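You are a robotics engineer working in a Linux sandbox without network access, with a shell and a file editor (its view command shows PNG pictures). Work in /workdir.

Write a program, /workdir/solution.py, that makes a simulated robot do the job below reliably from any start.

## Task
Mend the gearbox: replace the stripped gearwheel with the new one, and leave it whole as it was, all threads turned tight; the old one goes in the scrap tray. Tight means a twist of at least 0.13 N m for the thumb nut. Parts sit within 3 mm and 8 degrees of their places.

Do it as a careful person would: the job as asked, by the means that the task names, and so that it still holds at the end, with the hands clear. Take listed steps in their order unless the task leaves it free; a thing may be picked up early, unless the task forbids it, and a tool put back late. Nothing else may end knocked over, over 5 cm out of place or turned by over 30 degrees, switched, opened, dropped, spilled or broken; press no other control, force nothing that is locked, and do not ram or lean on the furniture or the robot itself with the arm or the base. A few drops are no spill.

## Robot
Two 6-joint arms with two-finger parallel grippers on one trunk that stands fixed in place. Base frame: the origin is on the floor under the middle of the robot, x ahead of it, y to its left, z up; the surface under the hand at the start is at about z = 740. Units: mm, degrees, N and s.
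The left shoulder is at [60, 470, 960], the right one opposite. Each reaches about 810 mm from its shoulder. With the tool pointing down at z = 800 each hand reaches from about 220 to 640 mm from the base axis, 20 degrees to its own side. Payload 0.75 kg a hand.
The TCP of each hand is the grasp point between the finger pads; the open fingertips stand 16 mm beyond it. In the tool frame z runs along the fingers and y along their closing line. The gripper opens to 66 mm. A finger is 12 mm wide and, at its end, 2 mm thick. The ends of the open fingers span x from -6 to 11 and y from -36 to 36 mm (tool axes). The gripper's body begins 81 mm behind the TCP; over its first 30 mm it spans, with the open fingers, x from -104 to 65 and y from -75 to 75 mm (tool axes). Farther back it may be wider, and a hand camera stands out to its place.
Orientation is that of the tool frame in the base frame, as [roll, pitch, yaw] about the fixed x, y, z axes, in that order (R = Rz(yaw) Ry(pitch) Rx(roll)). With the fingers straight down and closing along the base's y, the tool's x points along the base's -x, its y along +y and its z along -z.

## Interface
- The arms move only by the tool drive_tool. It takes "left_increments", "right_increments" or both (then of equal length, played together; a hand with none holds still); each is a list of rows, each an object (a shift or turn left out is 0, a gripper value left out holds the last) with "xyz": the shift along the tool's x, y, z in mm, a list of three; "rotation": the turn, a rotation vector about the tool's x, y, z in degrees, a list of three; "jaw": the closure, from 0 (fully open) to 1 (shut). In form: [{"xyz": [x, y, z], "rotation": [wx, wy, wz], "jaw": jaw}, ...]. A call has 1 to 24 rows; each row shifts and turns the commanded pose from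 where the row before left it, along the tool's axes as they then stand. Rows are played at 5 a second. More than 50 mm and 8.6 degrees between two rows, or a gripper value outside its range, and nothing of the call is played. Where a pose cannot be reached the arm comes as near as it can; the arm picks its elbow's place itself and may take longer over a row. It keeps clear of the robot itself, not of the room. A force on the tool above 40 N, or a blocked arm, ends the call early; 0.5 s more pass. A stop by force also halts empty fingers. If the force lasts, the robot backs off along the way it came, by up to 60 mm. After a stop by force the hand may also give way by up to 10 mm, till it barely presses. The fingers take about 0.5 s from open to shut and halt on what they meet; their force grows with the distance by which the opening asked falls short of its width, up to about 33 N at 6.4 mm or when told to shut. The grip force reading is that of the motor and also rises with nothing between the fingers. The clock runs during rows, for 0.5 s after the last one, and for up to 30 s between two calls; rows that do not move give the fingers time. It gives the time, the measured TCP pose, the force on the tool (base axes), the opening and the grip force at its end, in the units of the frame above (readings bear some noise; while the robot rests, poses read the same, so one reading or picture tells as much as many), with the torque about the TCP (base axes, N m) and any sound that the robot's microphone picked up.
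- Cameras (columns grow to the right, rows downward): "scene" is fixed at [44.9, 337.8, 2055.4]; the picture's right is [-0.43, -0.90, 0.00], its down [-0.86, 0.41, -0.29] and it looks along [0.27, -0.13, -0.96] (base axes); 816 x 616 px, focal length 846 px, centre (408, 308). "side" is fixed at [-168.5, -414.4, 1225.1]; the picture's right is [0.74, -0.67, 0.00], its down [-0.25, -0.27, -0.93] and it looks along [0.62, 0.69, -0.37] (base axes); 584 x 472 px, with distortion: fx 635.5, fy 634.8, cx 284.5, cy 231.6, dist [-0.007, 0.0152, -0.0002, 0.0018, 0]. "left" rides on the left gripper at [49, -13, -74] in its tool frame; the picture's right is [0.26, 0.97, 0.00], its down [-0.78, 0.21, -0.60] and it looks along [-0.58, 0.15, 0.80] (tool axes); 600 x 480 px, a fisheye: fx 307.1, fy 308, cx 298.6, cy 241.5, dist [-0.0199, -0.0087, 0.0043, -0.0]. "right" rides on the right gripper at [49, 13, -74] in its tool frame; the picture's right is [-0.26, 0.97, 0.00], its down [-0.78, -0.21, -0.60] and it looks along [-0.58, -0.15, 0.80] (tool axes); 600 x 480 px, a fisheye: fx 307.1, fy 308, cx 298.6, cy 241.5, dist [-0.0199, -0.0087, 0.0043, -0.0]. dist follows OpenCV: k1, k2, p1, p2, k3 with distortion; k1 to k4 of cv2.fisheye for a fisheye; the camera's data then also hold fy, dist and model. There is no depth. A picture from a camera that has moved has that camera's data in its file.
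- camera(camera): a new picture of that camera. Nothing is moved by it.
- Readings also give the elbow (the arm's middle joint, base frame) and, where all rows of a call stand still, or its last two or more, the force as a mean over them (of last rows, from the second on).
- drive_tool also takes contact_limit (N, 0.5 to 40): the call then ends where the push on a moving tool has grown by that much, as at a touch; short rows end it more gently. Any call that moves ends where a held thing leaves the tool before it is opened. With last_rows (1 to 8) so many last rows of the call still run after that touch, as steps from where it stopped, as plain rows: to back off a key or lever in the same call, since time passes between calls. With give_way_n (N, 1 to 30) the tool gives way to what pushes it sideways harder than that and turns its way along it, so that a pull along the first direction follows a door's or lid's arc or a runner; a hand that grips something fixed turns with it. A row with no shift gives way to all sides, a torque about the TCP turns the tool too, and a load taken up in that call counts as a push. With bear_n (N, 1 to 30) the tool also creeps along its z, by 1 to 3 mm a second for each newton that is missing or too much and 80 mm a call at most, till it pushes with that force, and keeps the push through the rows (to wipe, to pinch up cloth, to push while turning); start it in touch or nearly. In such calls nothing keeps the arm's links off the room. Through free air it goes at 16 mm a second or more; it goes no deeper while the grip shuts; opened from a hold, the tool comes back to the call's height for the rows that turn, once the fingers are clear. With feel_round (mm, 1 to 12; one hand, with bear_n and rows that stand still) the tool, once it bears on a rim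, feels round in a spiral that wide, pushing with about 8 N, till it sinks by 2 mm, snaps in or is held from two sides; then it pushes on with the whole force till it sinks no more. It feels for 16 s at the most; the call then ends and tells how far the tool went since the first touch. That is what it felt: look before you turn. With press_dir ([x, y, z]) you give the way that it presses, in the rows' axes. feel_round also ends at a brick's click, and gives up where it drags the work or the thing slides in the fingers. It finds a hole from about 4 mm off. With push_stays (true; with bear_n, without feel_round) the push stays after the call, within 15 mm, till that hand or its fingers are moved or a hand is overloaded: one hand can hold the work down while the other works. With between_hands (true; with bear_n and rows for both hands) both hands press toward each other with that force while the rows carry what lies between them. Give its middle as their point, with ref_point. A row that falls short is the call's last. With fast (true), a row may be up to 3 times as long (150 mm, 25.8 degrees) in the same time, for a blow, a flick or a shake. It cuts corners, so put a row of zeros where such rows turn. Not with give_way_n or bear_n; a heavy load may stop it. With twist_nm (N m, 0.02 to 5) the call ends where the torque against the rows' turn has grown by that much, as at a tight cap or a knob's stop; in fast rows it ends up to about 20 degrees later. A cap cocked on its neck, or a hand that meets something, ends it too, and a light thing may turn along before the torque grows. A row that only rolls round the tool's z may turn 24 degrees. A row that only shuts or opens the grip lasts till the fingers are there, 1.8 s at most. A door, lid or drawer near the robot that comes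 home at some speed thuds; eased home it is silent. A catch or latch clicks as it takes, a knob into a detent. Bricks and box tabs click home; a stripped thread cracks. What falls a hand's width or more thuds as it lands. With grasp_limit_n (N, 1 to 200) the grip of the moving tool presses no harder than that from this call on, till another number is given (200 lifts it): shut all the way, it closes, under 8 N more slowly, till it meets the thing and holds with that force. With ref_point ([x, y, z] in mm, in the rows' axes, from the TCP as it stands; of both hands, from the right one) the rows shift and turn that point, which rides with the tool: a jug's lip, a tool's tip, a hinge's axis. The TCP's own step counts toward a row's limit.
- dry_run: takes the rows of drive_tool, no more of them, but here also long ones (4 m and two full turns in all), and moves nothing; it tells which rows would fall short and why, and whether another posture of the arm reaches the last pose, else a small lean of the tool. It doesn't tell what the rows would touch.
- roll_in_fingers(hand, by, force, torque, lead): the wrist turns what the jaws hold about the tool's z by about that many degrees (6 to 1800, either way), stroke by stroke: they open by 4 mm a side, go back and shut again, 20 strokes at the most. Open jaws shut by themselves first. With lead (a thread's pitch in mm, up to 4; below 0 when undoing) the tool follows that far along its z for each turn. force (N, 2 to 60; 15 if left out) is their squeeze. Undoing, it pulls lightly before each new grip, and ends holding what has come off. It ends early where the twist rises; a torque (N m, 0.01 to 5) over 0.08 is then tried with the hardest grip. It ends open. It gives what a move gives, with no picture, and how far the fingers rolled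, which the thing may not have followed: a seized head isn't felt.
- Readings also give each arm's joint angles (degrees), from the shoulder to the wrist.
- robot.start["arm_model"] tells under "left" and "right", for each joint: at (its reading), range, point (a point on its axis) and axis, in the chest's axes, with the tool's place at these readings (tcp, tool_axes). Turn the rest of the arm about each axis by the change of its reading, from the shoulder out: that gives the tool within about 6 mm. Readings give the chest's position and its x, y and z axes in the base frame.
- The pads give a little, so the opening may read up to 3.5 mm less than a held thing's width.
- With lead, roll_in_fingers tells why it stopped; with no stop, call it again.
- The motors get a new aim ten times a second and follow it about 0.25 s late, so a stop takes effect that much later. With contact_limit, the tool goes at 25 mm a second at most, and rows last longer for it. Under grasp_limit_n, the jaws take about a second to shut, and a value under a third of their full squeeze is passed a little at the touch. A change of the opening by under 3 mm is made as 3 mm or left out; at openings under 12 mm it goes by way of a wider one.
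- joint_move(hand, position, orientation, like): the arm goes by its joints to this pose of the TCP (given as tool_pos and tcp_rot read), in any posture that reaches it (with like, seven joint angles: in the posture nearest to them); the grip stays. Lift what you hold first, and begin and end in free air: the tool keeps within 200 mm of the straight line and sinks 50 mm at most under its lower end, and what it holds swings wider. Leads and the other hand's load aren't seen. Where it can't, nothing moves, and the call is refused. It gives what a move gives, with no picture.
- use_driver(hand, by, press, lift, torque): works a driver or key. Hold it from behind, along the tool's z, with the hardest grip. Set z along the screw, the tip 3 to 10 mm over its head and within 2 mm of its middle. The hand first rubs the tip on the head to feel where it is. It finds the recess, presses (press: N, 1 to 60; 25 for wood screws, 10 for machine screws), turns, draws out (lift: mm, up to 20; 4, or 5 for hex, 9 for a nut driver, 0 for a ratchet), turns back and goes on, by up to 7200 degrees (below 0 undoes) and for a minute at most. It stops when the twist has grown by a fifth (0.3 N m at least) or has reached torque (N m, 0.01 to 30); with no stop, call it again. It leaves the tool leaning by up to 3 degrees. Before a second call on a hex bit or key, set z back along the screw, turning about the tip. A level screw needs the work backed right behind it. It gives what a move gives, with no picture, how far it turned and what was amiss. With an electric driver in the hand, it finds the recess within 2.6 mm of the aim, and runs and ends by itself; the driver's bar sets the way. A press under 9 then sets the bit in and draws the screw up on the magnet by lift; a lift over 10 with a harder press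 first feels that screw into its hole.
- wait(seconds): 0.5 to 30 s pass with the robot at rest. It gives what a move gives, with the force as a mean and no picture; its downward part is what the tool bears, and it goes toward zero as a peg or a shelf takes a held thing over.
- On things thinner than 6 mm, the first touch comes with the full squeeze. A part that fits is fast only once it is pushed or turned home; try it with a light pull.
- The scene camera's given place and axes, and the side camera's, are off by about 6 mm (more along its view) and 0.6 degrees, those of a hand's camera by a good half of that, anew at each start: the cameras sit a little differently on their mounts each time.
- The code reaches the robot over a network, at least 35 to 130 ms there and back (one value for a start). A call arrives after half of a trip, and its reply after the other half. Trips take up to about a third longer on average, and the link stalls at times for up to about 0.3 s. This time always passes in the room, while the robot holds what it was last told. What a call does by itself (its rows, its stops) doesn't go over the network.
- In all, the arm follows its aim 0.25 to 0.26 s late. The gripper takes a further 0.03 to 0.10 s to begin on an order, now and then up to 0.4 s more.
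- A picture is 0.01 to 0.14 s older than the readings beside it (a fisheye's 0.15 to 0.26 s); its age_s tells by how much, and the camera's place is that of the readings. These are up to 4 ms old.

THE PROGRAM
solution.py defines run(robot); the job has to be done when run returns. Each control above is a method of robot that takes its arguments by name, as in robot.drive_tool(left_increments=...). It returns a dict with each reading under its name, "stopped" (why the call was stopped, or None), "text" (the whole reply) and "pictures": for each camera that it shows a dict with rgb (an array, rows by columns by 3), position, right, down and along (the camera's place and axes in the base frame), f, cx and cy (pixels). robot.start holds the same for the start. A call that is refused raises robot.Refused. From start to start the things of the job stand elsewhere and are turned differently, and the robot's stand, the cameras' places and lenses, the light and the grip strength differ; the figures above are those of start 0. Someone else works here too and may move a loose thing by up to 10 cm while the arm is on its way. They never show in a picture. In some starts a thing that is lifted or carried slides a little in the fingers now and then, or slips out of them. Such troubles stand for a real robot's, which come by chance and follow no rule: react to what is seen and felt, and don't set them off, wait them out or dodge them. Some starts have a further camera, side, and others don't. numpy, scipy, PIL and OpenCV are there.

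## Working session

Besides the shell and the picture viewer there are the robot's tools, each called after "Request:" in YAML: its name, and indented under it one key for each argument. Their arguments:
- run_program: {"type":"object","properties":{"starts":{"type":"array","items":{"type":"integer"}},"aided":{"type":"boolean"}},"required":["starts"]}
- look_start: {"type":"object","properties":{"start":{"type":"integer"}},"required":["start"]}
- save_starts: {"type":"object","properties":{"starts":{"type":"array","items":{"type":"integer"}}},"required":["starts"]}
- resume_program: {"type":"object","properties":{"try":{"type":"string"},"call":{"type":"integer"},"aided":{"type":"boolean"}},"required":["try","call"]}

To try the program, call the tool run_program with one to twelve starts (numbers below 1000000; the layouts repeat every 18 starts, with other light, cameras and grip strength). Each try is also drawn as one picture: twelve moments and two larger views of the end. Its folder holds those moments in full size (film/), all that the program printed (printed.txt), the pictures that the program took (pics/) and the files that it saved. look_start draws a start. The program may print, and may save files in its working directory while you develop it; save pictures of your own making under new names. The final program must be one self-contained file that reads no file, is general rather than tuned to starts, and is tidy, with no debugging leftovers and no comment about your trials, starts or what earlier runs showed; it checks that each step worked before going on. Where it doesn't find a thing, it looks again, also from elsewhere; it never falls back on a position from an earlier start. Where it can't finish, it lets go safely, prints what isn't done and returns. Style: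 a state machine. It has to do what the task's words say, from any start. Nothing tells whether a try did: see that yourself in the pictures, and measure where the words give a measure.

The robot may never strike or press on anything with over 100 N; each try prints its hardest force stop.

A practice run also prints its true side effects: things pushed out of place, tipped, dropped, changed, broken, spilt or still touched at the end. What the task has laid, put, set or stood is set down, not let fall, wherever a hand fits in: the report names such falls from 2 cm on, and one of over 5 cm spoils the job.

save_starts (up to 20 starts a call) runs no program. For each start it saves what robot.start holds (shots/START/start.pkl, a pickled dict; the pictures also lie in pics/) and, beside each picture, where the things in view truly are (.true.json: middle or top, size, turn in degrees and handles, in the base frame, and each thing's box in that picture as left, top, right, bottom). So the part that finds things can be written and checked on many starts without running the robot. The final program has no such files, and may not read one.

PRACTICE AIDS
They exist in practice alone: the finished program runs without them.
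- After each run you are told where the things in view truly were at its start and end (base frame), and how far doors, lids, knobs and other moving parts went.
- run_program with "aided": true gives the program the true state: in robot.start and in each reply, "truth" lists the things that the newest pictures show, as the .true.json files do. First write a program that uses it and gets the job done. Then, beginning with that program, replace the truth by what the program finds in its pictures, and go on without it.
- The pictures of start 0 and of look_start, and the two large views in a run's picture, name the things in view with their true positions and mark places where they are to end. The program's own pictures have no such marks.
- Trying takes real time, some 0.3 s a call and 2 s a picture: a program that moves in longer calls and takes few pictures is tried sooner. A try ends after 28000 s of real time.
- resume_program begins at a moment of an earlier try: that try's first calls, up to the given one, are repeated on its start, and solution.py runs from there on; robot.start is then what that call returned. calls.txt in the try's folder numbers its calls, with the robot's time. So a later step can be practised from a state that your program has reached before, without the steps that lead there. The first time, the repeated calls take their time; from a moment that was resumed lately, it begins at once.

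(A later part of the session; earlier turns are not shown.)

```bash
cd /workdir; sed -n 900,1400p solution.py
```

```text
class FreeSpace:
    """A map of where the table is bare, kept up from pictures."""
    CELL = 4.0

    def __init__(self, centre):
        self.grid = level_grid(centre, 44, self.CELL, TABLE_TOP)
        self.bare = np.zeros(self.grid.shape[:2], bool)
        self.barred = np.zeros_like(self.bare)

    def update(self, picture, hiding=()):
        """Takes over what the picture shows; `hiding` lists the (solids, pose) of things in front of the table."""
        colours = log_colours(picture, picture.project(self.grid))
        unseen = np.isnan(colours[..., 0])
        for solids, pose in hiding:
            eye, points = apply(inv(pose), picture.pose[:3, 3]), apply(inv(pose), self.grid.reshape(-1, 3))
            for solid in solids:
                unseen |= solid.hides(eye, points, -6.0).reshape(unseen.shape)
        usual = np.median(colours[~unseen], axis=0)
        colours[unseen] = usual
        colours = cv2.GaussianBlur(colours, (0, 0), 1.0)
        steep = np.abs(colours - cv2.GaussianBlur(colours, (0, 0), 1.5)).max(2) > 0.06
        odd = (np.ptp(colours - usual, axis=2) > 0.25) | (np.abs((colours - usual).mean(2)) > 1.0)
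        shown = cv2.dilate(unseen.astype(np.uint8), np.ones((5, 5))) == 0
        self.bare[shown] = ~(steep | odd)[shown]

    def bar(self, point):
        self.barred |= np.linalg.norm((self.grid - point)[..., :2], axis=2) < 30

    def radii(self):
        """For each point of the grid, how far around it the table is bare."""
        free = np.pad(self.bare & ~self.barred, 1).astype(np.uint8)
        return cv2.distanceTransform(free, cv2.DIST_L2, 5)[1:-1, 1:-1] * self.CELL


# ------------------------------------------------------------------ choosing a pose for the hand

PINCH = np.array([1.0, 0.0, 12.5])  # where the pads take a thing, in tool axes
LEANS = (0, 6, 12, 18, 24, 30)
STEEP_LEANS = (-18, -30, 36, -40, 44, 50)
LEAN_RANGE = (-42, 53)  # any farther, and the gripper's body meets the table
# The tilts at which a part may be left, each with a cost. Its edge and its back are stages in turning it over.
ON_TABLE = {tilt + side: abs(tilt) + 2 * side for tilt in range(-24, 25, 6) for side in (0, 180)} | {90: 150, -90: 150}
IN_TRAY = {tilt + side: abs(tilt) for tilt in range(-60, 61, 6) for side in (0, 180)}
# Cross sections of a finger: z, then its extent in x and, outward from the gripping face, in y.
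FINGER_SECTIONS = np.array([(-81, -30, 21, 8, 42), (-50, -26, 21, 7, 35), (-24, -17, 16, 4, 19), (16, -3, 8, 0, 3)])


def hand_points(opening):
    """Points on the fingers, the gripper's body, its camera and the wrist."""
    points = [(x, y, -81) for x in np.linspace(-104, 65, 14) for y in np.linspace(-75, 75, 13)]
    points += [(x, y, -66) for x in (35, 52, 70) for y in (-35, -12, 12, 35)]
    points += [(x, y, z) for x, z in ((-104, -120), (-104, -160), (-45, -235), (45, -160), (45, -235)) for y in (-40, 0, 40)]
    for z in np.arange(16, -81, -6):
        x0, x1, y0, y1 = (np.interp(z, FINGER_SECTIONS[:, 0], column) for column in FINGER_SECTIONS.T[1:])
        points += [(x, side * (opening / 2 + y), z) for x in (x0, (x0 + x1) / 2, x1) for y in (y0, y1) for side in (1, -1)]
    return np.array(points, float)


def clearance(points, bodies):
    return min([solid.distance(apply(inv(pose), points)).min() for solids, pose in bodies for solid in solids],
               default=np.inf)


def leaning(yaw, lean):
    """The tool leant about its closing line, with the fingers pointing away from the camera's side."""
    return pointing_down(yaw) @ turn((0, -lean, 0))


def grasp_pose(point, yaw, lean):
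    R = leaning(yaw, lean)
    return frame(R, np.asarray(point) + (0, 0, 0.1 * abs(lean)) - R @ PINCH)


def ways_down(in_hand, stances):
    """The cost and tilt of those stances to which a leaning hand can bring its load."""
    upright = heading(-in_hand[[2, 0], 2])
    return [(cost, tilt) for tilt, cost in stances.items() if LEAN_RANGE[0] <= wrap(upright + tilt) <= LEAN_RANGE[1]]


def standing(solids, R, point):
    """The pose of a body that is turned by R and touches the level of a point, right above it."""
    rims = np.vstack([solid.rim[:, :3] + (0, 0, z) for solid in solids for z in (solid.z0, solid.z1)]) @ R.T
    return frame(R, point - (*rims[:, :2].mean(0), rims[:, 2].min()))


def view_pose(arm, point, distance, yaw=None):
    """A pose that points at a place from a distance, leaning no more than the reach demands."""
    for lean in range(0, 45, 5):
        outward = rot_z(arm.bearing(point))
        R = outward @ turn((0, -lean, 0)) @ outward.T @ pointing_down(arm.bearing(point) if yaw is None else yaw)
        pose = frame(R, np.asarray(point) - R[:, 2] * distance)
        if arm.span(pose) < EASY_SPAN + 10:
            break
    return pose


def carried_level(in_hand, point, yaw):
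    """The tool's pose, at about this yaw, that holds its load level with the load's foot at a point."""
    tool = inv(in_hand)
    return frame(rot_z(yaw - yaw_of(tool)), point) @ tool


# ------------------------------------------------------------------ the cell: what is where, and handling it

TRAVEL_HEIGHT = BOARD_TOP + 150
SIDE_LIMIT = 505.0  # the hands go no farther to the side than about their own shoulders
FRONT_LIMIT = 560.0
BODY_LIMIT = 252.0  # at the height of the table, the robot keeps its grippers ahead of this x
TURNING_LINE = 400.0  # at this y a hand has room to lean both ways
EASY_REACH, LEANING_REACH = 548.0, 635.0
# How far a thing may lie from where it is expected: x, y, z in mm and the turns about them in degrees.
FIRST_SIGHT = (10, 10, 8, 4, 4, 5)
SEEN_BEFORE = (3, 3, 2, 1, 1, 2)
LYING = (5, 5, 4, 1.2, 1.2, 5)
SLANTING = (5, 5, 5, 6, 6, 5)
IN_FINGERS = (3, 0.7, 3, 2, 2.5, 2)
GOOD_FIT = 0.55
HARDEST_GRIP = 200
OUT_OF_REACH = 600  # the cost of a grasp that is not even tried
TRAY_SOLIDS = [Solid(0, 0, 0, 22, (50, 50))]
TRAY_FLOOR = 4.0


@dataclass(eq=False)
class Part:
    """A part of the gearbox. It is mounted, in a hand, or lies loose at `pose`."""
    name: str
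    shape: list
    underside: list
    boss: object
    look: Look
    width: float
    pinch_height: float
    squeeze: float
    x: float = 0.0
    seat: float = 0.0
    guide_top: float = 0.0
    mounted: bool = True
    rise: float = 0.0
    turns_left: float = 0.0
    pose: object = None
    in_hand: object = None
    parking: object = None
    put_away: bool = False
    fallen: bool = False

    @property
    def solids(self):
        return self.shape + self.underside if self.fallen else self.shape

    @property
    def thread(self):
        return THREAD_LENGTH if self.look is NUT_LOOK else 0.0

    def slipped_on(self):
        """Notes that it has been slid onto its pins, as far as it goes without turning."""
        self.mounted, self.rise, self.turns_left = True, self.thread, self.thread / THREAD_PITCH

    @property
    def round(self):
        return np.isscalar(self.look.half)

    @property
    def in_place(self):
        return self.mounted and self.rise < self.thread + 3

    @property
    def capsized(self):
        """Whether it is held so aslant that the hand needs room to lean, if it is to right it."""
        return self.in_hand is not None and lean_of(self.in_hand) > 35

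    @property
    def radius(self):
        return float(np.max(self.look.half))

    def grip_point(self, place):
        """Where the pads are to take it: a little below the middle of its rim, whichever way up it lies."""
        middle = (self.shape[0].z0 + self.shape[0].z1) / 2
        return apply(place, (0, 0, middle)) - (0, 0, middle - self.pinch_height)


def nut(name, x):
    return Part(name, nut_solids(), NUT_UNDERSIDE, NUT_COLLAR, NUT_LOOK, 25.5, 7.0, 15, x, NUT_SEAT, STUD_TOP)


def gear(name, look, mounted):
    shape = gear_solids()
    return Part(name, shape, GEAR_UNDERSIDE, shape[1], look, 48.5, 4.5, 25, PIN_X, GEAR_SEAT, PIN_TOP, mounted)


class Cell:
    """The robot's knowledge of the workplace, and its ways of looking at things and moving them."""

    def __init__(self, robot):
        self.robot = robot
        self.left, self.right = Arm(robot, "left"), Arm(robot, "right")
        self.nuts = [nut("left thumb nut", -STUD_X), nut("right thumb nut", STUD_X)]
        self.bar = Part("bearing bar", bar_solids(), [], None, BAR_LOOK, 21.3, 4.5, 30, 0.0, BAR_SEAT, STUD_TOP)
        self.old_gear = gear("stripped gearwheel", OLD_GEAR_LOOK, True)
        self.new_gear = gear("new gearwheel", NEW_GEAR_LOOK, False)
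        self.parts = self.nuts + [self.bar, self.old_gear, self.new_gear]
        self.table = FreeSpace((400, self.left.shoulder[1] - 30))
        self.board = self.box = self.tray = None

    # ---- what stands where

    def gearbox(self, without=None):
        on = [part for part in self.parts if part.mounted and part is not without]
        return gearbox_solids(self.old_gear in on or self.new_gear in on, self.bar in on,
                              {part.x: part.rise for part in self.nuts if part in on})

    def seat_of(self, part):
        return self.box @ shift(part.x, 0, part.seat)

    def place_of(self, part):
        return raised(self.seat_of(part), part.rise) if part.mounted else part.pose

    def loose(self):
        return [part for part in self.parts if not part.mounted and part.in_hand is None and part.pose is not None]

    def awkwardness(self, arm, pose, opening, part, tray=True):
        """A cost for a pose at which the hand takes or leaves a part: stretch, lean, twist and crowding."""
        points = apply(pose, hand_points(opening))
        tall = [(self.gearbox(without=part), self.box)] + [(TRAY_SOLIDS, self.tray)] * tray
        low = [(other.solids[:1], other.pose) for other in self.loose() if other is not part]
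        across = self.board[:3, 1] * np.sign(self.board[0, 1])
        beyond_board = ((points - self.board[:3, 3]) @ across).max() - BOARD_LOOK.half[1]
        bearing, reach = arm.bearing(pose[:3, 3]), arm.reach(pose[:3, 3])
        twisted = abs(wrap(yaw_of(pose) - bearing))
        outward, sideways, _ = np.degrees(np.arcsin(np.clip(rot_z(-bearing) @ pose[:3, 2], -1, 1)))
        strain = 1.5 * max(0.0, arm.span(pose) - EASY_SPAN) + 30 * max(0.0, outward - np.clip((reach - 260) / 6, 5, 31)) \
            + 0.6 * lean_of(pose) + 0.03 * twisted + 400 * (twisted + 1.2 * abs(sideways) > 165)
        crowding = (30 if lean_of(pose) > 32 else 3) * max(0.0, 10 - clearance(points, tall)) \
            + 3 * max(0.0, 10 - clearance(points, low)) + 0.3 * max(0.0, beyond_board - 25)
        trespass = max(0.0, np.abs(points[:, 1]).max() - max(SIDE_LIMIT + 110, abs(pose[1, 3]) + 12)) \
            + 5 * max(0.0, BODY_LIMIT - apply(pose, (0, 0, -80))[0])
        return strain + crowding + 20 * trespass

    def yaws_for(self, arm, part, place):
        if not part.round:
            return heading(place[:3, 0]) + np.array([0, 180])
        if 20 < tilt_of(place) < 160:
            return heading(place[:3, 2]) + np.array([0, 180])
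        return arm.bearing(place[:3, 3]) + np.arange(-150, 151, 15)

    def choose_grasp(self, arm, part, place):
        """The cost, yaw and lean of the best grasp of a part at a place."""
        point, stances = part.grip_point(place), IN_TRAY if part is self.old_gear else ON_TABLE
        in_the_open = self.floor_at(point) == TABLE_TOP and arm.reach(point) < 520
        choices = []
        for lean in LEANS + STEEP_LEANS * bool(in_the_open):
            if choices and min(choices)[0] < 0.6 * abs(lean):
                break
            for yaw in self.yaws_for(arm, part, place):
                pose = grasp_pose(point, yaw, lean)
                slope = np.degrees(abs(pose[:3, 1] @ place[:3, 2]))
                cost = self.awkwardness(arm, pose, part.width + 16, part) + 4 * max(0.0, slope - 2) \
                    + min(ways_down(inv(pose) @ place, stances))[0]
                if not part.round and not part.mounted:
                    cost += self.awkwardness(arm, self.seat_of(part) @ inv(place) @ pose, part.width + 10, part)
                choices.append((cost, yaw, lean))
        return min(choices)

    def choose_parking(self, part):
        """A free place on the table for a part. The small parts leave room for the bar."""
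        grid, room = self.table.grid, self.table.radii() - part.radius
        taken = [(other, other.pose[:3, 3]) for other in self.loose()]
        if self.bar not in self.loose() and self.bar.parking is not None and not part.capsized:
            taken.append((self.bar, self.bar.parking))
        for other, point in taken:
            if other is not part:
                room = np.minimum(room, np.linalg.norm((grid - point)[..., :2], axis=2) - other.radius - part.radius)
        distance = np.linalg.norm((grid - self.box[:3, 3])[..., :2], axis=2)
        reach = np.linalg.norm((grid - self.left.shoulder)[..., :2], axis=2)
        merit = np.minimum(room, 32) - 0.03 * np.abs(distance - 260) - 0.1 * np.abs(reach - np.clip(reach, 280, 480))
        if part.capsized:
            merit += 0.2 * np.minimum(room, 80) - 0.3 * np.abs(grid[..., 1] - TURNING_LINE) - 0.1 * np.abs(reach - 370)
        allowed = (grid[..., 0] > BODY_LIMIT + 15) & (grid[..., 1] < SIDE_LIMIT)
        best = np.unravel_index(np.where(allowed, merit, -np.inf).argmax(), merit.shape)
        part.parking = grid[best]
        return room[best]

    def survey_table(self, arm):
        self.travel(arm, frame(pointing_down(0), (350, arm.shoulder[1] - 20, 1040)))
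        picture = arm.picture()
        self.table.update(picture, self.load_of(arm))

    # ---- moving

    def travel(self, arm, goal, opening=None):
        """Goes to a pose by way of a height at which the hand and its load clear everything."""
        def overhead(pose):
            x, y, z = pose[:3, 3]
            return frame(pose[:3, :3], (x, np.clip(y, -SIDE_LIMIT, SIDE_LIMIT), max(z, TRAVEL_HEIGHT)))

        if norm(gap(arm.pose, goal)[:2]) > 40 or norm(gap(arm.pose, goal)[3:]) > 30:
            if norm(gap(arm.pose, overhead(arm.pose))) > 12:
                arm.move(overhead(arm.pose))
            if norm(gap(goal, overhead(goal))) > 12:
                arm.move(overhead(goal), opening=opening)
        arm.move(goal, opening=opening)

    def rest(self, arm):
        home = frame(pointing_down(0), (290, arm.shoulder[1], 990))
        if norm(gap(arm.pose, home)[:3]) > 30:
            self.travel(arm, home)

    def make_way(self, arm):
        self.rest(self.right if arm is self.left else self.left)

    # ---- looking

    def scene_pictures(self):
        for camera in ("scene", "side"):
            if camera in self.robot.start["pictures"]:
                yield Picture(self.robot.camera(camera=camera)["pictures"][camera])

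    def pictures_around(self, arm, point, distance):
        """Pictures of a place from above it and then from all around."""
        for x, y in ((0, 0), (0, 100), (0, -100), (-90, 0), (80, 0)):
            aim = np.clip(np.asarray(point) + (x, y, 0), (0, -SIDE_LIMIT, 0), (FRONT_LIMIT, SIDE_LIMIT, np.inf))
            self.travel(arm, view_pose(arm, aim, distance), opening=None if arm.load else FULL_OPENING)
            yield arm.picture()

    def load_of(self, arm):
        return [(arm.load.solids, arm.pose @ arm.load.in_hand)] if arm.load else []

    def accept_gearbox(self, arm, seen):
        """The gearbox stands level on the board, so what it seems to lack of that is the arm's own error."""
        before = arm.pose
        arm.correct(levelled(seen, BOARD_TOP) @ inv(seen) @ before)
        new = levelled(arm.pose @ inv(before) @ seen, BOARD_TOP)
        self.box = new

    def fix(self, arm):
        """Takes a close look at the gearbox, and returns the picture."""
        picture, solids, others = arm.picture(), self.gearbox(), self.load_of(arm)
        seen, score = locate(picture, solids, self.box, SEEN_BEFORE, others, 10)
        if score < GOOD_FIT + 0.15:
            wider = locate(picture, solids, self.box, FIRST_SIGHT, others, 50, (-4, 0, 4), (-4, 0, 4))
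            if wider[1] > score + 0.05:
                seen, score = wider
        if score < GOOD_FIT:
            raise Trouble("the gearbox is not where it was")
        self.accept_gearbox(arm, seen)
        picture.pose = arm.pose @ arm.mount
        return picture

    def learn_roll(self, arm):
        """Measures the offset of the wrist's roll: with it wrong, the gearbox seems to shift as the hand passes over."""
        centre, views = apply(self.box, (0, 0, 60)), []
        for side in (-60, 60):
            self.travel(arm, view_pose(arm, centre + rot_z(arm.bearing(centre)) @ (0, side, 0), 130))
            self.fix(arm)
            views.append((arm.joints, inv(arm.pose) @ self.box))
        tools = [arm.forward(joints + arm.offsets)[0] for joints, _ in views]
        boxes = [levelled(tool @ seen) for tool, (_, seen) in zip(tools, views)]
        way = gap(*tools)[:2]
        seen_way = gap(*[box @ inv(seen) for box, (_, seen) in zip(boxes, views)])[:2] - gap(*boxes)[:2]
        error = wrap(heading(seen_way) - heading(way))
        if abs(error) > 14 or abs(norm(seen_way) - norm(way)) > 5 or abs(gap(*boxes)[5]) > 1.5:
            raise Trouble("the gearbox has moved between two looks")
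        arm.offsets[5] += error * arm.clockwise
        arm.roll_known, self.box = True, levelled(arm.pose @ views[1][1], BOARD_TOP)

    def gearbox_guesses(self, picture):
        """Ever more poses at which to search: the last one, those of the blue bar, then all around."""
        yield [self.box]
        if self.bar.mounted:
            for _, pose in find_shapes(picture, GEARBOX_LOOK, self.box[:3, 3], 150, BOARD_TOP, 0.6)[:2]:
                yield [turned_like(pose, self.box)]
        yield [shift(x, y) @ self.box @ frame(rot_z(yaw))
               for x in range(-100, 101, 50) for y in range(-100, 101, 50) for yaw in range(-40, 41, 8)]

    def find_gearbox(self, arm, doubtful=None):
        """Finds the gearbox from above, and returns the picture. A `doubtful` part may or may not be on its pins."""
        self.make_way(arm)
        solids = self.gearbox()
        for picture in self.pictures_around(arm, apply(self.box, (doubtful.x if doubtful else 0, 0, 60)), 130):
            others = self.load_of(arm)
            if doubtful:
                others.append((doubtful.solids, raised(self.seat_of(doubtful), doubtful.thread)))
            for guesses in self.gearbox_guesses(picture):
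                if len(guesses) > 1:
                    slid = sorted((slide(picture, solids, guess, 45, others) for guess in guesses), key=lambda s: -s[0])
                    guesses = [levelled(pose, BOARD_TOP) for _, pose in slid[:5]]
                seen, score = best_fit(locate(picture, solids, guess, FIRST_SIGHT, others, 50, (-4, 0, 4), (-8, 0, 8))
                                       for guess in guesses)
                if score > GOOD_FIT + 0.1:
                    self.accept_gearbox(arm, seen)
                    if not arm.roll_known:
                        self.learn_roll(arm)
                        return self.find_gearbox(arm, doubtful)
                    picture.pose = arm.pose @ arm.mount
                    return picture
        raise Trouble("the gearbox cannot be found")

    def floor_at(self, point):
        on_board = (np.abs(apply(inv(self.board), point)[:2]) < BOARD_LOOK.half).all()
        return BOARD_TOP if on_board else TABLE_TOP

    def is_twin(self, picture, part, pose):
        """Whether what a picture shows at this pose is the part's twin, whose place is known."""
        eye = picture.pose[:3, 3]
        sight = unit(part.grip_point(pose) - eye)
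        return any(norm(np.cross(other.grip_point(self.place_of(other)) - eye, sight)) < 16 for other in self.parts
                   if other is not part and other.width == part.width and other.in_hand is None)

    def may_lie(self, picture, part, pose):
        """Whether a part could rest at this pose: within reach, on the gearbox or on the floor beside it."""
        middle = apply(pose, (0, 0, 7))
        on_gearbox = (np.abs(apply(inv(self.box), middle)[:2]) < (75, 33)).all()
        height = middle[2] - self.floor_at(middle) - PLATE_TOP * on_gearbox
        return -8 < height < part.radius + 12 + 45 * on_gearbox and not self.is_twin(picture, part, pose) \
            and min(self.left.reach(middle), self.right.reach(middle)) < LEANING_REACH + 50 and middle[0] < FRONT_LIMIT + 50

    def spot(self, picture, part, centre, radius):
        """The pose of a loose part that a hand's picture shows within `radius` of a point, or None."""
        seen = (self.spot_fallen if part.fallen else self.spot_upright)(picture, part, centre, radius)
        return None if seen is None else turned_like(seen, part.pose)

    def spot_upright(self, picture, part, centre, radius):
        found = [pose for _, pose in find_shapes(picture, part.look, centre, radius, self.floor_at(centre), 0.6)[:6]]
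        for pose in sorted(found, key=lambda pose: norm(pose[:3, 3] - centre)):
            seen, score = locate(picture, part.solids, pose, (5, 5, 8, 1.2, 1.2, 5), (), 8, (0,), (-9, 0, 9))
            if score < GOOD_FIT + 0.2:
                slants = [seen @ frame(turn(rot_z(way) @ (12, 0, 0)), (0, 0, dz))
                          for way in range(0, 360, 60) for dz in (0, 5)]
                slanted = best_fit(refine(picture, part.solids, start, start, SLANTING) for start in slants)
                if slanted[1] > score + 0.1:
                    seen, score = slanted
            if score > GOOD_FIT and not self.is_twin(picture, part, seen):
                return seen
        return None

    def spot_fallen(self, picture, part, centre, radius):
        places, floors = [], self.floor_at(centre) + np.array((0, PLATE_TOP, BAR_SEAT))
        for pose in fallen_places(picture, part.look, centre, radius, floors):
            u = picture.project(pose[:3, 3])
            if self.may_lie(picture, part, pose) and all(norm(u - picture.project(other[:3, 3])) > 15 for other in places):
                places.append(pose)
        fits = [(pose, merit) for place in places[:4] for pose, merit in any_way_up(picture, part.solids, part.boss, place)
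                if norm((pose[:3, 3] - centre)[:2]) < radius + 20 and self.may_lie(picture, part, pose)
                and stands_out(picture, part.look, part.shape[0], pose) > 0.7]
        seen, merit = best_fit(fits + [(part.pose, 0.0)])
        return seen if merit > GOOD_FIT + (0.25 if 45 < tilt_of(seen) < 135 else 0.1) else None

    def notice_neighbours(self, picture, part):
        for other in self.loose():
            if other is not part and other is not self.old_gear and norm(gap(part.pose, other.pose)[:2]) < 250:
                seen = self.spot(picture, other, other.pose[:3, 3], 120)
                other.pose = other.pose if seen is None else seen

    def find_part(self, arm, part):
        """Finds a loose part near its last place or, failing that, anywhere within reach and any way up."""
        self.make_way(arm)
        last = part.pose[:3, 3]
        elsewhere = [np.array((400, share * arm.shoulder[1], TABLE_TOP)) for share in (1.1, 0.6, 0.1)]
        for centre in [last] + sorted(elsewhere, key=lambda point: norm(point - last)):
            for picture in self.pictures_around(arm, centre, 165):
                seen = self.spot(picture, part, centre, 220)
                if seen is not None:
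                    part.pose = seen
                    return self.notice_neighbours(picture, part)
            part.fallen = True
        raise Trouble(f"the {part.name} cannot be found")

    def study(self, arm, part):
        """Looks at a fallen part from close by, from one side after another, till two looks agree on how it lies."""
        def view(yaw, lean):
            return raised(grasp_pose(point + 20 * pointing_down(yaw)[:, 0], yaw, lean), 60)

        point, tried = part.grip_point(part.pose), []
        for _ in range(4):
            tried.append(yaw_of(arm.pose))
            _, yaw, lean = min((self.awkwardness(arm, view(yaw, lean), FULL_OPENING, part)
                                + 40 * sum(abs(wrap(yaw - other)) < 45 for other in tried), yaw, lean)
                               for yaw in arm.bearing(point) + np.arange(-120, 121, 30) for lean in LEANS[::2])
            self.travel(arm, view(yaw, lean), FULL_OPENING)
            before, seen = part.pose, self.spot(arm.picture(), part, point, 40)
            if seen is not None:
                part.pose = seen
                if tilt_of(inv(before) @ seen) < 15:
                    part.fallen = tilt_of(seen) > 10
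                    part.pose = levelled(seen) if part.round and not part.fallen else seen
                    return
        raise Trouble(f"it is not clear how the {part.name} lies")

    def look_closer(self, arm, part):
        if part.mounted:
            self.fix(arm)
            return
        picture = arm.picture()
        seen, score = locate(picture, part.solids, part.pose, SLANTING if part.fallen else LYING, (),
                             45 if part.fallen else 20, (0,), (-3, 0, 3))
        if score < GOOD_FIT - 0.1:
            raise Trouble(f"the {part.name} is not where it was")
        part.pose = seen
```

```bash
cd /workdir; sed -n 1400,1980p solution.py
```

```text
    def check_hold(self, arm, picture=None):
        """Sees how the load sits in the fingers. Tells whether it is held square and deep enough to be fitted."""
        part = arm.load
        if arm.opening < part.width - 5:
            raise Trouble(f"the {part.name} has slipped out")
        picture, guess = picture or arm.picture(), arm.pose @ part.in_hand
        seen, score = locate(picture, part.solids, guess, IN_FINGERS, (), 14, (0,), (-4, 0, 4))
        if score < GOOD_FIT - 0.1:
            return False
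        part.in_hand = inv(arm.pose) @ seen
        off = apply(part.in_hand, (0, 0, part.pinch_height)) - PINCH
        return lean_of(part.in_hand) < 12 and abs(off[0]) < 7 and -3 < off[2] < 6

    def height_on_gearbox(self, picture, part, spread=3.0):
        """How far above its seat a part is seen, and how well it is seen."""
        body = [(self.gearbox(without=part), self.box)]
        seat = self.seat_of(part)
        seen, score = best_fit(refine(picture, part.solids, raised(seat, part.rise + dz), raised(seat, part.rise),
                                      (0.3, 0.3, spread, 0.5, 0.5, 0.3), body, (4, 3, 2, 2))
                               for dz in spread * np.arange(-1, 1.1, 0.5))
        return seen[2, 3] - seat[2, 3], score

    # ---- taking and leaving

    def close_on(self, arm, part, yaw, lean, squeeze):
        """Comes down on a part in steps, each with a fresh look, and shuts the fingers on it."""
        def grasp():
            place = self.place_of(part)
            along = yaw if part.round else yaw + wrap(heading(place[:3, 0]) - yaw, 180)
            return grasp_pose(part.grip_point(place), along, lean)

        for height in (55, 18):
            self.travel(arm, raised(grasp(), height), opening=min(FULL_OPENING, part.width + 18))
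            self.look_closer(arm, part)
        arm.move(grasp(), step=8)
        arm.settle(grasp(), loose=1.5)
        arm.shut(squeeze)
        if abs(arm.opening - part.width) > 4:
            raise Trouble(f"the fingers have missed the {part.name}")

    def lift(self, arm, part):
        """Draws a gripped part straight up, off its pins if it is on any, and sees that it alone has come along."""
        start, from_pins = arm.pose, part.mounted
        height = 12 + from_pins * (part.guide_top - part.seat - part.rise)
        part.pose = self.place_of(part)
        arm.load, part.in_hand, part.mounted, part.put_away = part, inv(start) @ part.pose, False, False
        arm.move(raised(start, height), step=4, learn=False)
        picture = arm.picture()
        if from_pins:
            body, score = best_fit(locate(picture, self.gearbox(), guess, SEEN_BEFORE, self.load_of(arm), 10)
                                   for guess in (self.box, arm.pose @ inv(start) @ self.box))
            risen = gap(self.box @ shift(part.x), body @ shift(part.x))[2]
            if gap(start, arm.pose)[2] - risen * (score > GOOD_FIT) < 0.35 * height:
                arm.move(start, step=4, learn=False)
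                part.mounted = True
                self.let_go(arm, part)
                raise Trouble(f"the {part.name} sticks to the gearbox")
        self.check_hold(arm, picture)
        arm.move(raised(start, height + 15))

    def pick_up(self, arm, part):
        if arm.load is part:
            return
        if part.mounted:
            self.find_gearbox(arm)
        else:
            self.find_part(arm, part)
            if part.fallen:
                self.study(arm, part)
        self.take(arm, part)

    def take(self, arm, part):
        cost, yaw, lean = self.choose_grasp(arm, part, self.place_of(part))
        if cost > OUT_OF_REACH:
            raise Trouble(f"the hand cannot get at the {part.name}")
        self.close_on(arm, part, yaw, lean, part.squeeze)
        self.lift(arm, part)

    def let_go(self, arm, part, spare=12):
        start = arm.pose
        arm.load = part.in_hand = None
        arm.relax()
        arm.open(part.width + spare)
        arm.move(raised(start, 35), step=12)

    def set_down(self, arm, part, point, stances):
        """Lowers the load till it stands at a point, in the best stance that the hand can give it, and lets go."""
        def pose_for(yaw, tilt):
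            tool = carried_level(part.in_hand, point, yaw)
            R = turn(-tilt * tool[:3, 1]) @ (tool @ part.in_hand)[:3, :3]
            return standing(part.shape + part.underside, R, point) @ inv(part.in_hand)

        on_table = stances is ON_TABLE
        spare = 12 if on_table else 8
        # A part is stood on its edge from the side, since only from there can the hand lean far enough both ways.
        choices = [(cost, arm.bearing(point) + twisted, tilt) for cost, tilt in ways_down(part.in_hand, stances)
                   for twisted in range(-90, 91, 15) if abs(tilt) != 90 or abs(twisted) > 70]
        _, yaw, tilt = min((cost + self.awkwardness(arm, pose_for(yaw, tilt), part.width + spare, part, on_table), yaw, tilt)
                           for cost, yaw, tilt in choices)
        self.travel(arm, raised(pose_for(yaw, tilt), 35))
        self.check_hold(arm)
        goal = pose_for(yaw, tilt)
        arm.move(raised(goal, 9), step=10)
        arm.settle(moved(goal, np.r_[8 * arm.drift(point), 0, 0, 0]), loose=4, tries=2)
        arm.dip(5 - gap(arm.pose, goal)[2])
        if gap(goal, arm.pose)[2] > 5:
            self.table.bar(point)
            raise Trouble(f"the {part.name} has not come down to the surface")
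        part.pose, part.fallen = arm.pose @ part.in_hand, part.fallen or abs(tilt) > 45
        if abs(tilt) <= 45:
            part.pose = levelled(part.pose, point[2])
        self.let_go(arm, part, spare)

    def free_place(self, arm, part):
        """A place on the table for the load, after a look from beside it to see that it is still free."""
        self.choose_parking(part)
        for _ in range(3):
            planned = part.parking
            self.travel(arm, frame(pointing_down(0), (planned[0], planned[1] - 60 - part.radius, TRAVEL_HEIGHT)))
            picture = arm.picture()
            self.table.update(picture, self.load_of(arm))
            if self.choose_parking(part) < 8:
                self.survey_table(arm)
                self.choose_parking(part)
            elif norm(part.parking - planned) < 40:
                break
        if self.choose_parking(part) < 2:
            raise Trouble(f"there is no free place for the {part.name}")
        return part.parking

    def park(self, arm, part):
        """Puts a part on the table, upright. One that has fallen on its back is turned over a quarter at a time."""
        for _ in range(4):
            self.pick_up(arm, part)
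            point, capsized = self.free_place(arm, part), part.capsized
            self.set_down(arm, part, point, ON_TABLE)
            if not capsized:
                return
            if 45 < tilt_of(part.pose) < 135:
                self.take(arm, part)
                self.set_down(arm, part, point, ON_TABLE)
        raise Trouble(f"the {part.name} cannot be turned upright")

    def slide_gearbox(self, target):
        """Takes the gearbox by its bar and shifts it with most of its weight borne, lest the board come along."""
        arm, bar = self.left, self.bar
        self.find_gearbox(arm)
        farther = max(self.box, target, key=lambda pose: arm.reach(pose[:3, 3]))
        here, self.box = self.box, farther
        _, yaw, lean = self.choose_grasp(arm, bar, self.place_of(bar))
        self.box = here
        self.close_on(arm, bar, yaw + heading(here[:3, 0]) - heading(farther[:3, 0]), lean, HARDEST_GRIP)
        hold = inv(self.box) @ arm.pose
        try:
            for pose, step in ((self.box, 3), (target, 6)):
                arm.move(raised(pose @ hold, 8 * (arm.reach(pose[:3, 3]) / 470) ** 2), step=step, learn=False)
            arm.move(raised(target @ hold, -1), step=3, learn=False)
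        finally:
            self.box = levelled(arm.pose @ inv(hold), BOARD_TOP)
        self.let_go(arm, bar, 20)
        self.find_gearbox(arm)

    def mount(self, arm, part):
        """Finds the tips of the pins with the part in the hand, slides it down on them and lets go."""
        tip = apply(self.box, (part.x, 0, part.guide_top))
        seat = self.seat_of(part)
        choices = []
        for yaw in self.yaws_for(arm, part, seat):
            pose = carried_level(part.in_hand, seat[:3, 3], yaw)
            reversed_ends = not part.round and (pose @ part.in_hand)[:3, 0] @ seat[:3, 0] < 0
            choices.append((self.awkwardness(arm, pose, part.width + 10, part) + 40 * reversed_ends, yaw))
        yaw = min(choices)[1]

        def holding(height, aside=(0, 0, 0)):
            point = apply(self.box, (part.x, 0, height)) + aside
            if part.round:
                return carried_level(part.in_hand, point, yaw)
            poses = [frame(self.box[:3, :3] @ rot_z(end), point) @ inv(part.in_hand) for end in (0, 180)]
            return min(poses, key=lambda pose: abs(wrap(yaw_of(pose) - yaw)))

        def above_tip():
            """The height of the part's highest hole over the tips."""
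            holes = [(0, 0, 0)] if part.round else [(-STUD_X, 0, 0), (STUD_X, 0, 0)]
            return apply(inv(self.box) @ arm.pose @ part.in_hand, holes)[:, 2].max() - part.guide_top

        beside = pointing_down(yaw) @ (0, 24, 0) * (not part.round)
        self.travel(arm, holding(STUD_TOP + 30, beside))
        self.check_hold(arm, self.fix(arm))
        for attempt in range(10):
            arm.move(holding(part.guide_top + 5, beside))
            if not self.check_hold(arm, self.fix(arm)):
                raise Trouble(f"the {part.name} sits askew in the fingers")
            search = rot_z(137.5 * attempt) @ (0.35 * np.sqrt(max(0, attempt - 2)), 0, 0)
            drift = arm.drift(tip)
            arm.move(holding(part.guide_top, 4 * drift + search), step=10)
            arm.settle(holding(part.guide_top, 3.5 * drift + search), 0.7, 8, drift, 3 if part.round else 0.3)
            arm.dip(above_tip() + 5)
            self.check_hold(arm)
            if above_tip() < -2.4:
                break
            arm.move(holding(part.guide_top + 5), step=5, learn=False)
        else:
            raise Trouble(f"the {part.name} does not find its place")
        arm.move(holding(part.seat + part.thread - 2), step=3, learn=False)
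        self.check_hold(arm)
        if above_tip() + part.guide_top > part.seat + part.thread + 4:
            raise Trouble(f"the {part.name} sticks above its seat")
        part.pose = arm.pose @ part.in_hand
        part.slipped_on()
        self.let_go(arm, part, 10)
        self.look_on_pins(self.fix(arm), part)
        if not part.in_place:
            raise Trouble(f"the {part.name} does not sit in its place")

    def look_on_pins(self, picture, part):
        part.slipped_on()
        height, score = self.height_on_gearbox(picture, part)
        part.mounted = score > GOOD_FIT - 0.15
        part.rise = part.rise if height < part.thread + 3 else height


# ------------------------------------------------------------------ the job

STROKE = 330.0
STROKE_RISE = THREAD_PITCH * STROKE / 360
SEATED, TIGHT_ENOUGH, TIGHT = 0.07, 0.17, 0.21  # N m
TRIES = 8


class State(Enum):
    GET_READY = "getting ready"
    SURVEY = "finding the gearbox, the new gearwheel and the scrap tray"
    DRAW_NEAR = "drawing the gearbox within reach"
    REMOVE_NUTS = "taking the thumb nuts off"
    REMOVE_BAR = "taking the bearing bar off"
    SCRAP_GEAR = "putting the stripped gearwheel in the scrap tray"
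    FIT_GEAR = "fitting the new gearwheel"
    FIT_BAR = "fitting the bearing bar"
    FIT_NUTS = "screwing the thumb nuts tight"
    INSPECT = "checking the mended gearbox"
    PUT_BACK = "putting the gearbox back"
    RECOVER = "getting clear"
    GIVE_UP = "giving up"
    DONE = "done"


class Job(Cell):
    """The state machine. Each state returns the next one; after a Trouble it is entered again, by way of RECOVER."""

    def __init__(self, robot):
        super().__init__(robot)
        self.state = self.step = State.GET_READY
        self.troubles = Counter()
        self.home = None
        self.tight = set()

    def run(self):
        while self.state is not State.DONE:
            if self.state not in (State.RECOVER, State.GIVE_UP):
                self.step = self.state
            try:
                self.state = getattr(self, self.state.name.lower())()
            except (Trouble, self.robot.Refused) as trouble:
                print(f"While {self.state.value}: {trouble}.")
                self.troubles[self.step] += 1
                self.step = getattr(trouble, "go_back", None) or self.step
                self.state = State.RECOVER if max(self.troubles.values()) < TRIES else State.GIVE_UP

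    # ---- states

    def get_ready(self):
        for arm in (self.left, self.right):
            arm.sync()
            self.rest(arm)
            arm.calibrate()
        return State.SURVEY

    def survey(self):
        arm = self.left
        for picture in self.overviews():
            self.board = self.best(self.board, picture, BOARD_LOOK, (420, 0), 400, 0.55)
            if self.board is not None:
                centre = self.board[:3, 3]
                self.box = self.best(self.box, picture, GEARBOX_LOOK, centre, 220, 0.8)
                self.tray = self.best(self.tray, picture, TRAY_LOOK, centre, 380, 0.7)
                self.new_gear.pose = self.best(self.new_gear.pose, picture, NEW_GEAR_LOOK, centre, 380, 0.85)
            if all(pose is not None for pose in (self.box, self.tray, self.new_gear.pose)):
                break
        else:
            raise Trouble("not everything is in sight")
        rough = self.box
        picture = self.find_gearbox(arm)
        error = shift(*gap(rough, self.box)[:2])
        if norm(error[:3, 3]) < 40:
            self.board, self.tray, self.new_gear.pose = error @ self.board, error @ self.tray, error @ self.new_gear.pose
        ring = [(PIN_X + 20 * np.cos(a), y * np.sin(a), 70) for a in np.radians(range(50, 131, 10)) for y in (20, -20)]
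        rings = np.array([apply(self.box @ frame(rot_z(end)), ring) for end in (0, 180)])
        ochre = np.nansum(log_colours(picture, picture.project(rings)) @ YELLOW, axis=1)
        self.box = self.home = self.box @ frame(rot_z(180 * np.argmax(ochre)))
        self.survey_table(arm)
        if self.choose_parking(self.bar) < 2:
            raise Trouble("there is no room on the table")
        return State.DRAW_NEAR

    def draw_near(self):
        gear = self.new_gear
        target = self.working_place()
        here, self.box = self.box, target
        cost, _, lean = self.choose_grasp(self.left, gear, gear.pose)
        self.box = here
        in_the_way = self.swept_clearance(target, gear.pose[None, :3, 3]) < gear.radius + 12
        if self.left.load or lean or cost > 20 or in_the_way:
            self.park(self.left, gear)
        if norm(gap(self.box, target)) > 8:
            self.slide_gearbox(target)
            if self.overreach(self.box) > 12:
                raise Trouble("the gearbox is still out of reach")
        return State.REMOVE_NUTS

    def remove_nuts(self):
        for part in self.nuts:
            if part.mounted:
                self.unscrew(part)
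            if not part.put_away:
                self.park(self.left, part)
                part.put_away = True
        return State.REMOVE_BAR

    def remove_bar(self):
        self.park(self.left, self.bar)
        return State.SCRAP_GEAR

    def scrap_gear(self):
        gear, box = self.old_gear, self.box
        arm = next((arm for arm in (self.left, self.right) if arm.load), None) or self.scrap_arm()
        try:
            self.pick_up(arm, gear)
            self.find_tray(arm)
            centre = apply(self.tray, (0, 0, TRAY_FLOOR))
            nearer = np.clip(arm.reach(centre) - 600, 0, 10) * unit((arm.shoulder - centre) * (1, 1, 0))
            self.set_down(arm, gear, centre + nearer, IN_TRAY)
            seen = self.spot(self.find_tray(arm), gear, centre, 60)
        finally:
            if arm is self.right:
                self.box = box  # the two arms disagree by more than the gearbox has moved
        if seen is None or np.abs(apply(inv(self.tray), seen[:3, 3])[:2]).max() > 30:
            raise Trouble("the stripped gearwheel does not lie in the tray")
        return State.FIT_GEAR

    def fit_gear(self):
        self.fit(self.new_gear)
        return State.FIT_BAR

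    def fit_bar(self):
        self.fit(self.bar)
        return State.FIT_NUTS

    def fit_nuts(self):
        for part in reversed(self.nuts):
            if part not in self.tight:
                self.fit(part)
                self.screw_down(part)
                self.tighten(part)
                self.tight.add(part)
        return State.INSPECT

    def inspect(self):
        arm = self.left
        self.find_gearbox(arm)
        for part in self.nuts:
            self.travel(arm, view_pose(arm, self.place_of(part)[:3, 3], 60), opening=FULL_OPENING)
            height, score = self.height_on_gearbox(self.fix(arm), part, 1.5)
            if height > 3 or score < GOOD_FIT - 0.15:
                self.tight.discard(part)
                raise Trouble(f"the {part.name} is not down on the bar", State.FIT_NUTS)
        return State.PUT_BACK

    def put_back(self):
        for _ in range(3):
            off = gap(self.box, self.home)
            if norm(off[:2]) < 18 and abs(off[5]) < 10:
                break
            self.slide_gearbox(self.home)
        else:
            raise Trouble("the gearbox does not go back to its place")
        for arm in (self.left, self.right):
            self.rest(arm)
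        print("The gearbox is mended, and the stripped gearwheel lies in the scrap tray.")
        return State.DONE

    def recover(self):
        """Raises the hands, each either open or holding a part, and learns what has become of a lost part."""
        for arm in (self.left, self.right):
            part, start = arm.load, arm.pose
            if part and arm.opening < part.width - 5:
                self.lose(arm)
            if not arm.load:
                arm.relax()
                arm.open(arm.opening + 16)
            if start[2, 3] < TRAVEL_HEIGHT - 12:
                arm.move(raised(start, min(30, TRAVEL_HEIGHT - start[2, 3])), step=5, learn=False)
            if part and not arm.load and norm(gap(part.pose, self.seat_of(part))[:2]) < 30:
                self.look_on_pins(self.find_gearbox(arm, part), part)
        return self.step

    def give_up(self):
        for arm in (self.left, self.right):
            with suppress(Trouble, self.robot.Refused):
                if arm.load and arm.opening > arm.load.width - 5:
                    self.choose_parking(arm.load)
                    point = arm.load.parking if arm is self.left else apply(self.tray, (0, 0, TRAY_FLOOR))
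                    self.set_down(arm, arm.load, point, ON_TABLE if arm is self.left else IN_TRAY)
            with suppress(Trouble, self.robot.Refused):
                if not arm.load:
                    arm.open(arm.opening + 16)
                self.rest(arm)
        steps = list(State)
        print("Not done:", "; ".join(step.value for step in steps[steps.index(self.step):steps.index(State.RECOVER)]) + ".")
        return State.DONE

    # ---- the survey

    def overviews(self):
        for arm in (self.left, self.right):
            self.rest(arm)
        for picture in self.scene_pictures():
            yield picture
        for arm in (self.left, self.right):
            self.make_way(arm)
            centre = (400, 0) if self.board is None else self.board[:2, 3]
            yield from self.pictures_around(arm, (centre[0], centre[1] + 0.2 * arm.shoulder[1], BOARD_TOP), 260)

    @staticmethod
    def best(known, picture, look, centre, radius, least):
        if known is not None:
            return known
        found = find_shapes(picture, look, np.asarray(centre, float), radius, BOARD_TOP, least)
        return found[0][1] if found else None

    def find_tray(self, arm):
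        for picture in self.pictures_around(arm, self.tray[:3, 3], 190):
            found = self.best(None, picture, TRAY_LOOK, self.tray[:3, 3], 200, 0.6)
            if found is not None:
                self.tray = found
                return picture
        raise Trouble("the scrap tray cannot be found")

    # ---- the place to work at

    def scrap_arm(self):
        """The left arm does all the work, except that the right one serves a tray which is beyond its reach."""
        left, right = (arm.reach(self.tray[:3, 3]) for arm in (self.left, self.right))
        return self.left if left < max(right, LEANING_REACH + 25) else self.right

    def overreach(self, box):
        """By how much a gearbox at this pose lies too far from the arms that are to work on it."""
        studs = max(self.left.reach(apply(box, (x, 0, 0))) for x in (-STUD_X, STUD_X))
        pin = self.scrap_arm().reach(apply(box, (PIN_X, 0, 0)))
        return max(0.0, studs - EASY_REACH) + 0.5 * max(0.0, pin - LEANING_REACH)

    def swept_clearance(self, target, points):
        foot, way = gearbox_solids(False, False, {})[:1], gap(self.box, target)
        return clearance(points * (1, 1, 0), [(foot, moved(self.box, way * t)) for t in (0.25, 0.5, 0.75, 1)])

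    def working_place(self):
        """The nearest pose on the board at which the gearbox is within easy reach."""
        if self.overreach(self.box) < 6:
            return self.box
        corners = [(x, y, 0) for x in (-78, 78) for y in (-36, 36)]
        tray = apply(self.tray, TRAY_SOLIDS[0].rim[::4, :3])
        places = []
        for x, y, yaw in itertools.product(range(-160, 161, 10), range(-160, 161, 10), range(-30, 31, 10)):
            pose = moved(self.box, np.array((x, y, 0, 0, 0, yaw), float))
            if (np.abs(apply(inv(self.board) @ pose, corners)[:, :2]) < np.array(BOARD_LOOK.half) - 6).all():
                places.append((np.hypot(x, y) + abs(yaw) + 8 * self.overreach(pose), pose))
        places.sort(key=lambda place: place[0])
        return next((pose for _, pose in places if self.swept_clearance(pose, tray) > 10), self.box)

    # ---- fitting parts

    def fit(self, part):
        """Mounts a part. If it is not held square, it is first put down and taken again."""
        arm = self.left
        if arm.load is part:
            self.find_gearbox(arm)
        for _ in range(4):
            if part.in_place:
                return
            self.pick_up(arm, part)
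            if self.check_hold(arm) and not part.fallen:
                return self.mount(arm, part)
            self.park(arm, part)
        raise Trouble(f"the {part.name} cannot be taken square")

    def lose(self, arm):
        part = arm.load
        last = arm.pose @ part.in_hand
        part.pose, part.fallen = levelled(last, self.floor_at(last[:3, 3])), True
        arm.load = part.in_hand = None

    def grip_nut(self, part, twist, squeeze):
        """Grips a nut on its stud, on the wrist's axis and with the wrist turned by `twist` from its middle."""
        arm = self.left

        def grasp():
            top = apply(self.place_of(part), (0, 0, part.pinch_height + PINCH[2]))
            return frame(pointing_down(arm.bearing(top) + twist), top)

        turn_back = wrap(yaw_of(arm.pose) - arm.bearing(arm.pose[:3, 3])) - twist
        if norm(gap(arm.pose, grasp())[:3]) > 8:
            self.find_gearbox(arm)
            self.travel(arm, raised(grasp(), 25), opening=42)
            self.fix(arm)
            arm.move(grasp(), step=8)
        else:
            arm.relax()
            arm.open(42)
            arm.spin(turn_back)
        height, score = self.height_on_gearbox(self.fix(arm), part, 1.5)
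        if score < GOOD_FIT - 0.1:
            raise Trouble(f"the {part.name} is not on its stud")
        part.rise = max(0.0, height)
        arm.settle(grasp(), loose=1.3, tries=4)
        arm.shut(squeeze)
        if abs(arm.opening - part.width) > 3:
            raise Trouble(f"the fingers have missed the {part.name}")

    def unscrew(self, part):
        """Turns a nut till both the count of its turns and its seen height say that it is free, and lifts it."""
        arm = self.left
        for _ in range(12):
            self.grip_nut(part, -STROKE / 2, HARDEST_GRIP if part.rise < 0.5 else part.squeeze)
            arm.spin(-STROKE)
            part.turns_left += STROKE / 360
            free = min(part.rise + STROKE_RISE, part.turns_left * THREAD_PITCH) > THREAD_LENGTH + 0.25
            part.rise = min(THREAD_LENGTH, part.rise + STROKE_RISE)
            if free:
                return self.lift(arm, part)
        raise Trouble(f"the {part.name} does not come off")

    def turn_until(self, twist, step, farthest):
        """Turns the gripped nut on in steps till it resists with this twist. Gives the greatest twist felt."""
        felt = [0.0]
        while len(felt) * step <= farthest and felt[-1] < twist:
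            self.left.spin(step)
            felt.append(self.left.felt_twist())
        return max(felt)

    def screw_down(self, part):
        """Runs a nut down in whole strokes while it cannot yet be seated, then feels its way to the seat."""
        for _ in range(12):
            free_run = part.turns_left > STROKE / 360 + 0.3
            self.grip_nut(part, STROKE / 2, part.squeeze if free_run else HARDEST_GRIP)
            part.turns_left -= STROKE / 360
            if free_run:
                self.left.spin(STROKE, sink=1)
            elif self.turn_until(SEATED, 12, STROKE) >= SEATED:
                return
            part.rise = max(0.0, part.rise - STROKE_RISE)
        raise Trouble(f"the {part.name} does not come down on the bar")

    def tighten(self, part):
        """Tightens a seated nut in short strokes. The fingers close across the bar, so that it stays between them."""
        arm, greatest = self.left, 0.0
        for stroke in range(5):
            across = heading(self.box[:3, 0]) + 20 - arm.bearing(self.place_of(part)[:3, 3])
            self.grip_nut(part, wrap(across, 180), HARDEST_GRIP)
            if part.rise > 3:
                raise Trouble(f"the {part.name} binds above the bar")
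            greatest = max(greatest, self.turn_until(TIGHT, 3, 48))
            if greatest >= (TIGHT if stroke < 2 else TIGHT_ENOUGH):
                return self.let_go(arm, part, 16)
        raise Trouble(f"the {part.name} does not get tight")


def run(robot):
    Job(robot).run()
```

```bash
cd /workdir/dev; grep -n -A10 "def accept_gearbox" p7_job.py; grep -n -B2 -A22 "    def run(self)" p8_states.py; grep -n -A22 "def give_up" p8_states.py; grep -n "def overviews" -A12 p8_states.py; cat ed.py; cat build.py
```

```text
232:    def accept_gearbox(self, arm, seen):
233-        """The gearbox stands level on the board, so what it seems to lack of that is the arm's own error."""
234-        before = arm.pose
235-        arm.correct(levelled(seen, BOARD_TOP) @ inv(seen) @ before)
236-        new = levelled(arm.pose @ inv(before) @ seen, BOARD_TOP)
237-        note("      fix", gap(before, arm.pose)[2:5], "box", gap(self.box, new)[[0, 1, 5]], "tool", apply(inv(new), arm.pose[:3, 3]))
238-        self.box = new
239-
240-    def fix(self, arm):
241-        """Takes a close look at the gearbox, and returns the picture."""
242-        picture, solids, others = arm.picture(), self.gearbox(), self.load_of(arm)
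35-        self.tight = set()
36-
37:    def run(self):
38-        while self.state is not State.DONE:
39-            if self.state not in (State.RECOVER, State.GIVE_UP):
40-                self.step = self.state
41-            self.checkpoint()  # dev
42-            try:
43-                self.state = getattr(self, self.state.name.lower())()
44-            except (Trouble, self.robot.Refused) as trouble:
45-                print(f"While {self.state.value}: {trouble}.")
46-                note("TROUBLE", trouble)
47-                self.troubles[self.step] += 1
48-                self.step = getattr(trouble, "go_back", None) or self.step
49-                self.state = State.RECOVER if max(self.troubles.values()) < TRIES else State.GIVE_UP
50-
51-    # ---- states
52-
53-    def get_ready(self):
54-        for arm in (self.left, self.right):
55-            arm.sync()
56-            self.rest(arm)
57-            arm.calibrate()
58-        return State.SURVEY
59-
192:    def give_up(self):
193-        for arm in (self.left, self.right):
194-            with suppress(Trouble, self.robot.Refused):
195-                if arm.load and arm.opening > arm.load.width - 5:
196-                    self.choose_parking(arm.load)
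197-                    point = arm.load.parking if arm is self.left else apply(self.tray, (0, 0, TRAY_FLOOR))
198-                    self.set_down(arm, arm.load, point, ON_TABLE if arm is self.left else IN_TRAY)
199-            with suppress(Trouble, self.robot.Refused):
200-                if not arm.load:
201-                    arm.open(arm.opening + 16)
202-                self.rest(arm)
203-        steps = list(State)
204-        print("Not done:", "; ".join(step.value for step in steps[steps.index(self.step):steps.index(State.RECOVER)]) + ".")
205-        return State.DONE
206-
207-    # ---- the survey
208-
209-    def overviews(self):
210-        for arm in (self.left, self.right):
211-            self.rest(arm)
212-        for picture in self.scene_pictures():
213-            snap("scene", picture)
214-            yield picture
209:    def overviews(self):
210-        for arm in (self.left, self.right):
211-            self.rest(arm)
212-        for picture in self.scene_pictures():
213-            snap("scene", picture)
214-            yield picture
215-        for arm in (self.left, self.right):
216-            self.make_way(arm)
217-            centre = (400, 0) if self.board is None else self.board[:2, 3]
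218-            yield from self.pictures_around(arm, (centre[0], centre[1] + 0.2 * arm.shoulder[1], BOARD_TOP), 260)
219-
220-    @staticmethod
221-    def best(known, picture, look, centre, radius, least):
def sub(f,*pairs):
    s=open('/workdir/dev/'+f).read()
    for a,b in zip(pairs[::2],pairs[1::2]):
        assert s.count(a)==1,(f,s.count(a),a)
        s=s.replace(a,b)
    open('/workdir/dev/'+f,'w').write(s)
def between(f,a,b,new):
    s=open('/workdir/dev/'+f).read();assert s.count(a)==1,(a,s.count(a));i=s.index(a);j=s.index(b,i+1) if b else len(s)
    open('/workdir/dev/'+f,'w').write(s[:i]+new+s[j:])
"""concatenate p1..p8 into a self-contained solution (dev lines stripped)"""
import re,ast,sys,subprocess
HEAD='''"""Mends the gearbox: nuts and bearing bar off, stripped gearwheel to the scrap tray, new one on, bar on, nuts tight.

The hand cameras measure everything relative to the fingers by fitting the parts' outlines to the pictures.
`Job` is the state machine; `Cell` knows what is where and handles parts; `Arm` steers one soft, sticky arm.
"""
import itertools
from collections import Counter
from contextlib import suppress
from dataclasses import dataclass, replace
from enum import Enum, auto

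import cv2
import numpy as np
from scipy.spatial.transform import Rotation
'''
def strip(src):
    tree=ast.parse(src);kill=set()
    for n in ast.walk(tree):
        if isinstance(n,(ast.Import,ast.ImportFrom)): kill|=set(range(n.lineno,n.end_lineno+1))
        if isinstance(n,ast.Expr) and isinstance(n.value,ast.Call) and getattr(n.value.func,'id','') in('note','snap','record'):
            kill|=set(range(n.lineno,n.end_lineno+1))
    return '\n'.join(l for i,l in enumerate(src.split('\n'),1) if i not in kill and not l.rstrip().endswith('# dev')).strip('\n')
import glob
parts=[strip(open(f).read()) for f in sorted(glob.glob('/workdir/dev/p[0-9]_*.py'))]
src=HEAD+'\n'+'\n\n\n'.join(parts)+'\n'
if 'auto()' not in src: src=src.replace('Enum, auto','Enum')
src=re.sub(r'\n{4,}','\n\n\n',src)
tree=ast.parse(src)
# unused locals / names
for f in ast.walk(tree):
    if isinstance(f,ast.FunctionDef):
        st={n.id for n in ast.walk(f) if isinstance(n,ast.Name) and isinstance(n.ctx,ast.Store)}|{a.arg for a in f.args.args}
        ld={n.id for n in ast.walk(f) if isinstance(n,ast.Name) and isinstance(n.ctx,ast.Load)}
        u=st-ld-{'_','self'}
        if u: print('unused in',f.name,u)
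words=re.findall(r'\w+',src)
from collections import Counter
c=Counter(words)
for n in ast.walk(tree):
    if isinstance(n,(ast.FunctionDef,ast.ClassDef)) and c[n.name]<2 and c[n.name.upper()]<1 and n.name!='run': print('unused def',n.name)
for n in tree.body:
    if isinstance(n,ast.Assign):
        for t in ast.walk(n.targets[0]):
            if isinstance(t,ast.Name) and c[t.id]<2: print('unused const',t.id)
for i,l in enumerate(src.split('\n'),1):
    if len(l)>125: print('long',i,len(l))
out=sys.argv[1] if len(sys.argv)>1 else '/workdir/solution.py'
open(out,'w').write(src);print(out,len(src.split('\n')),'lines')
```

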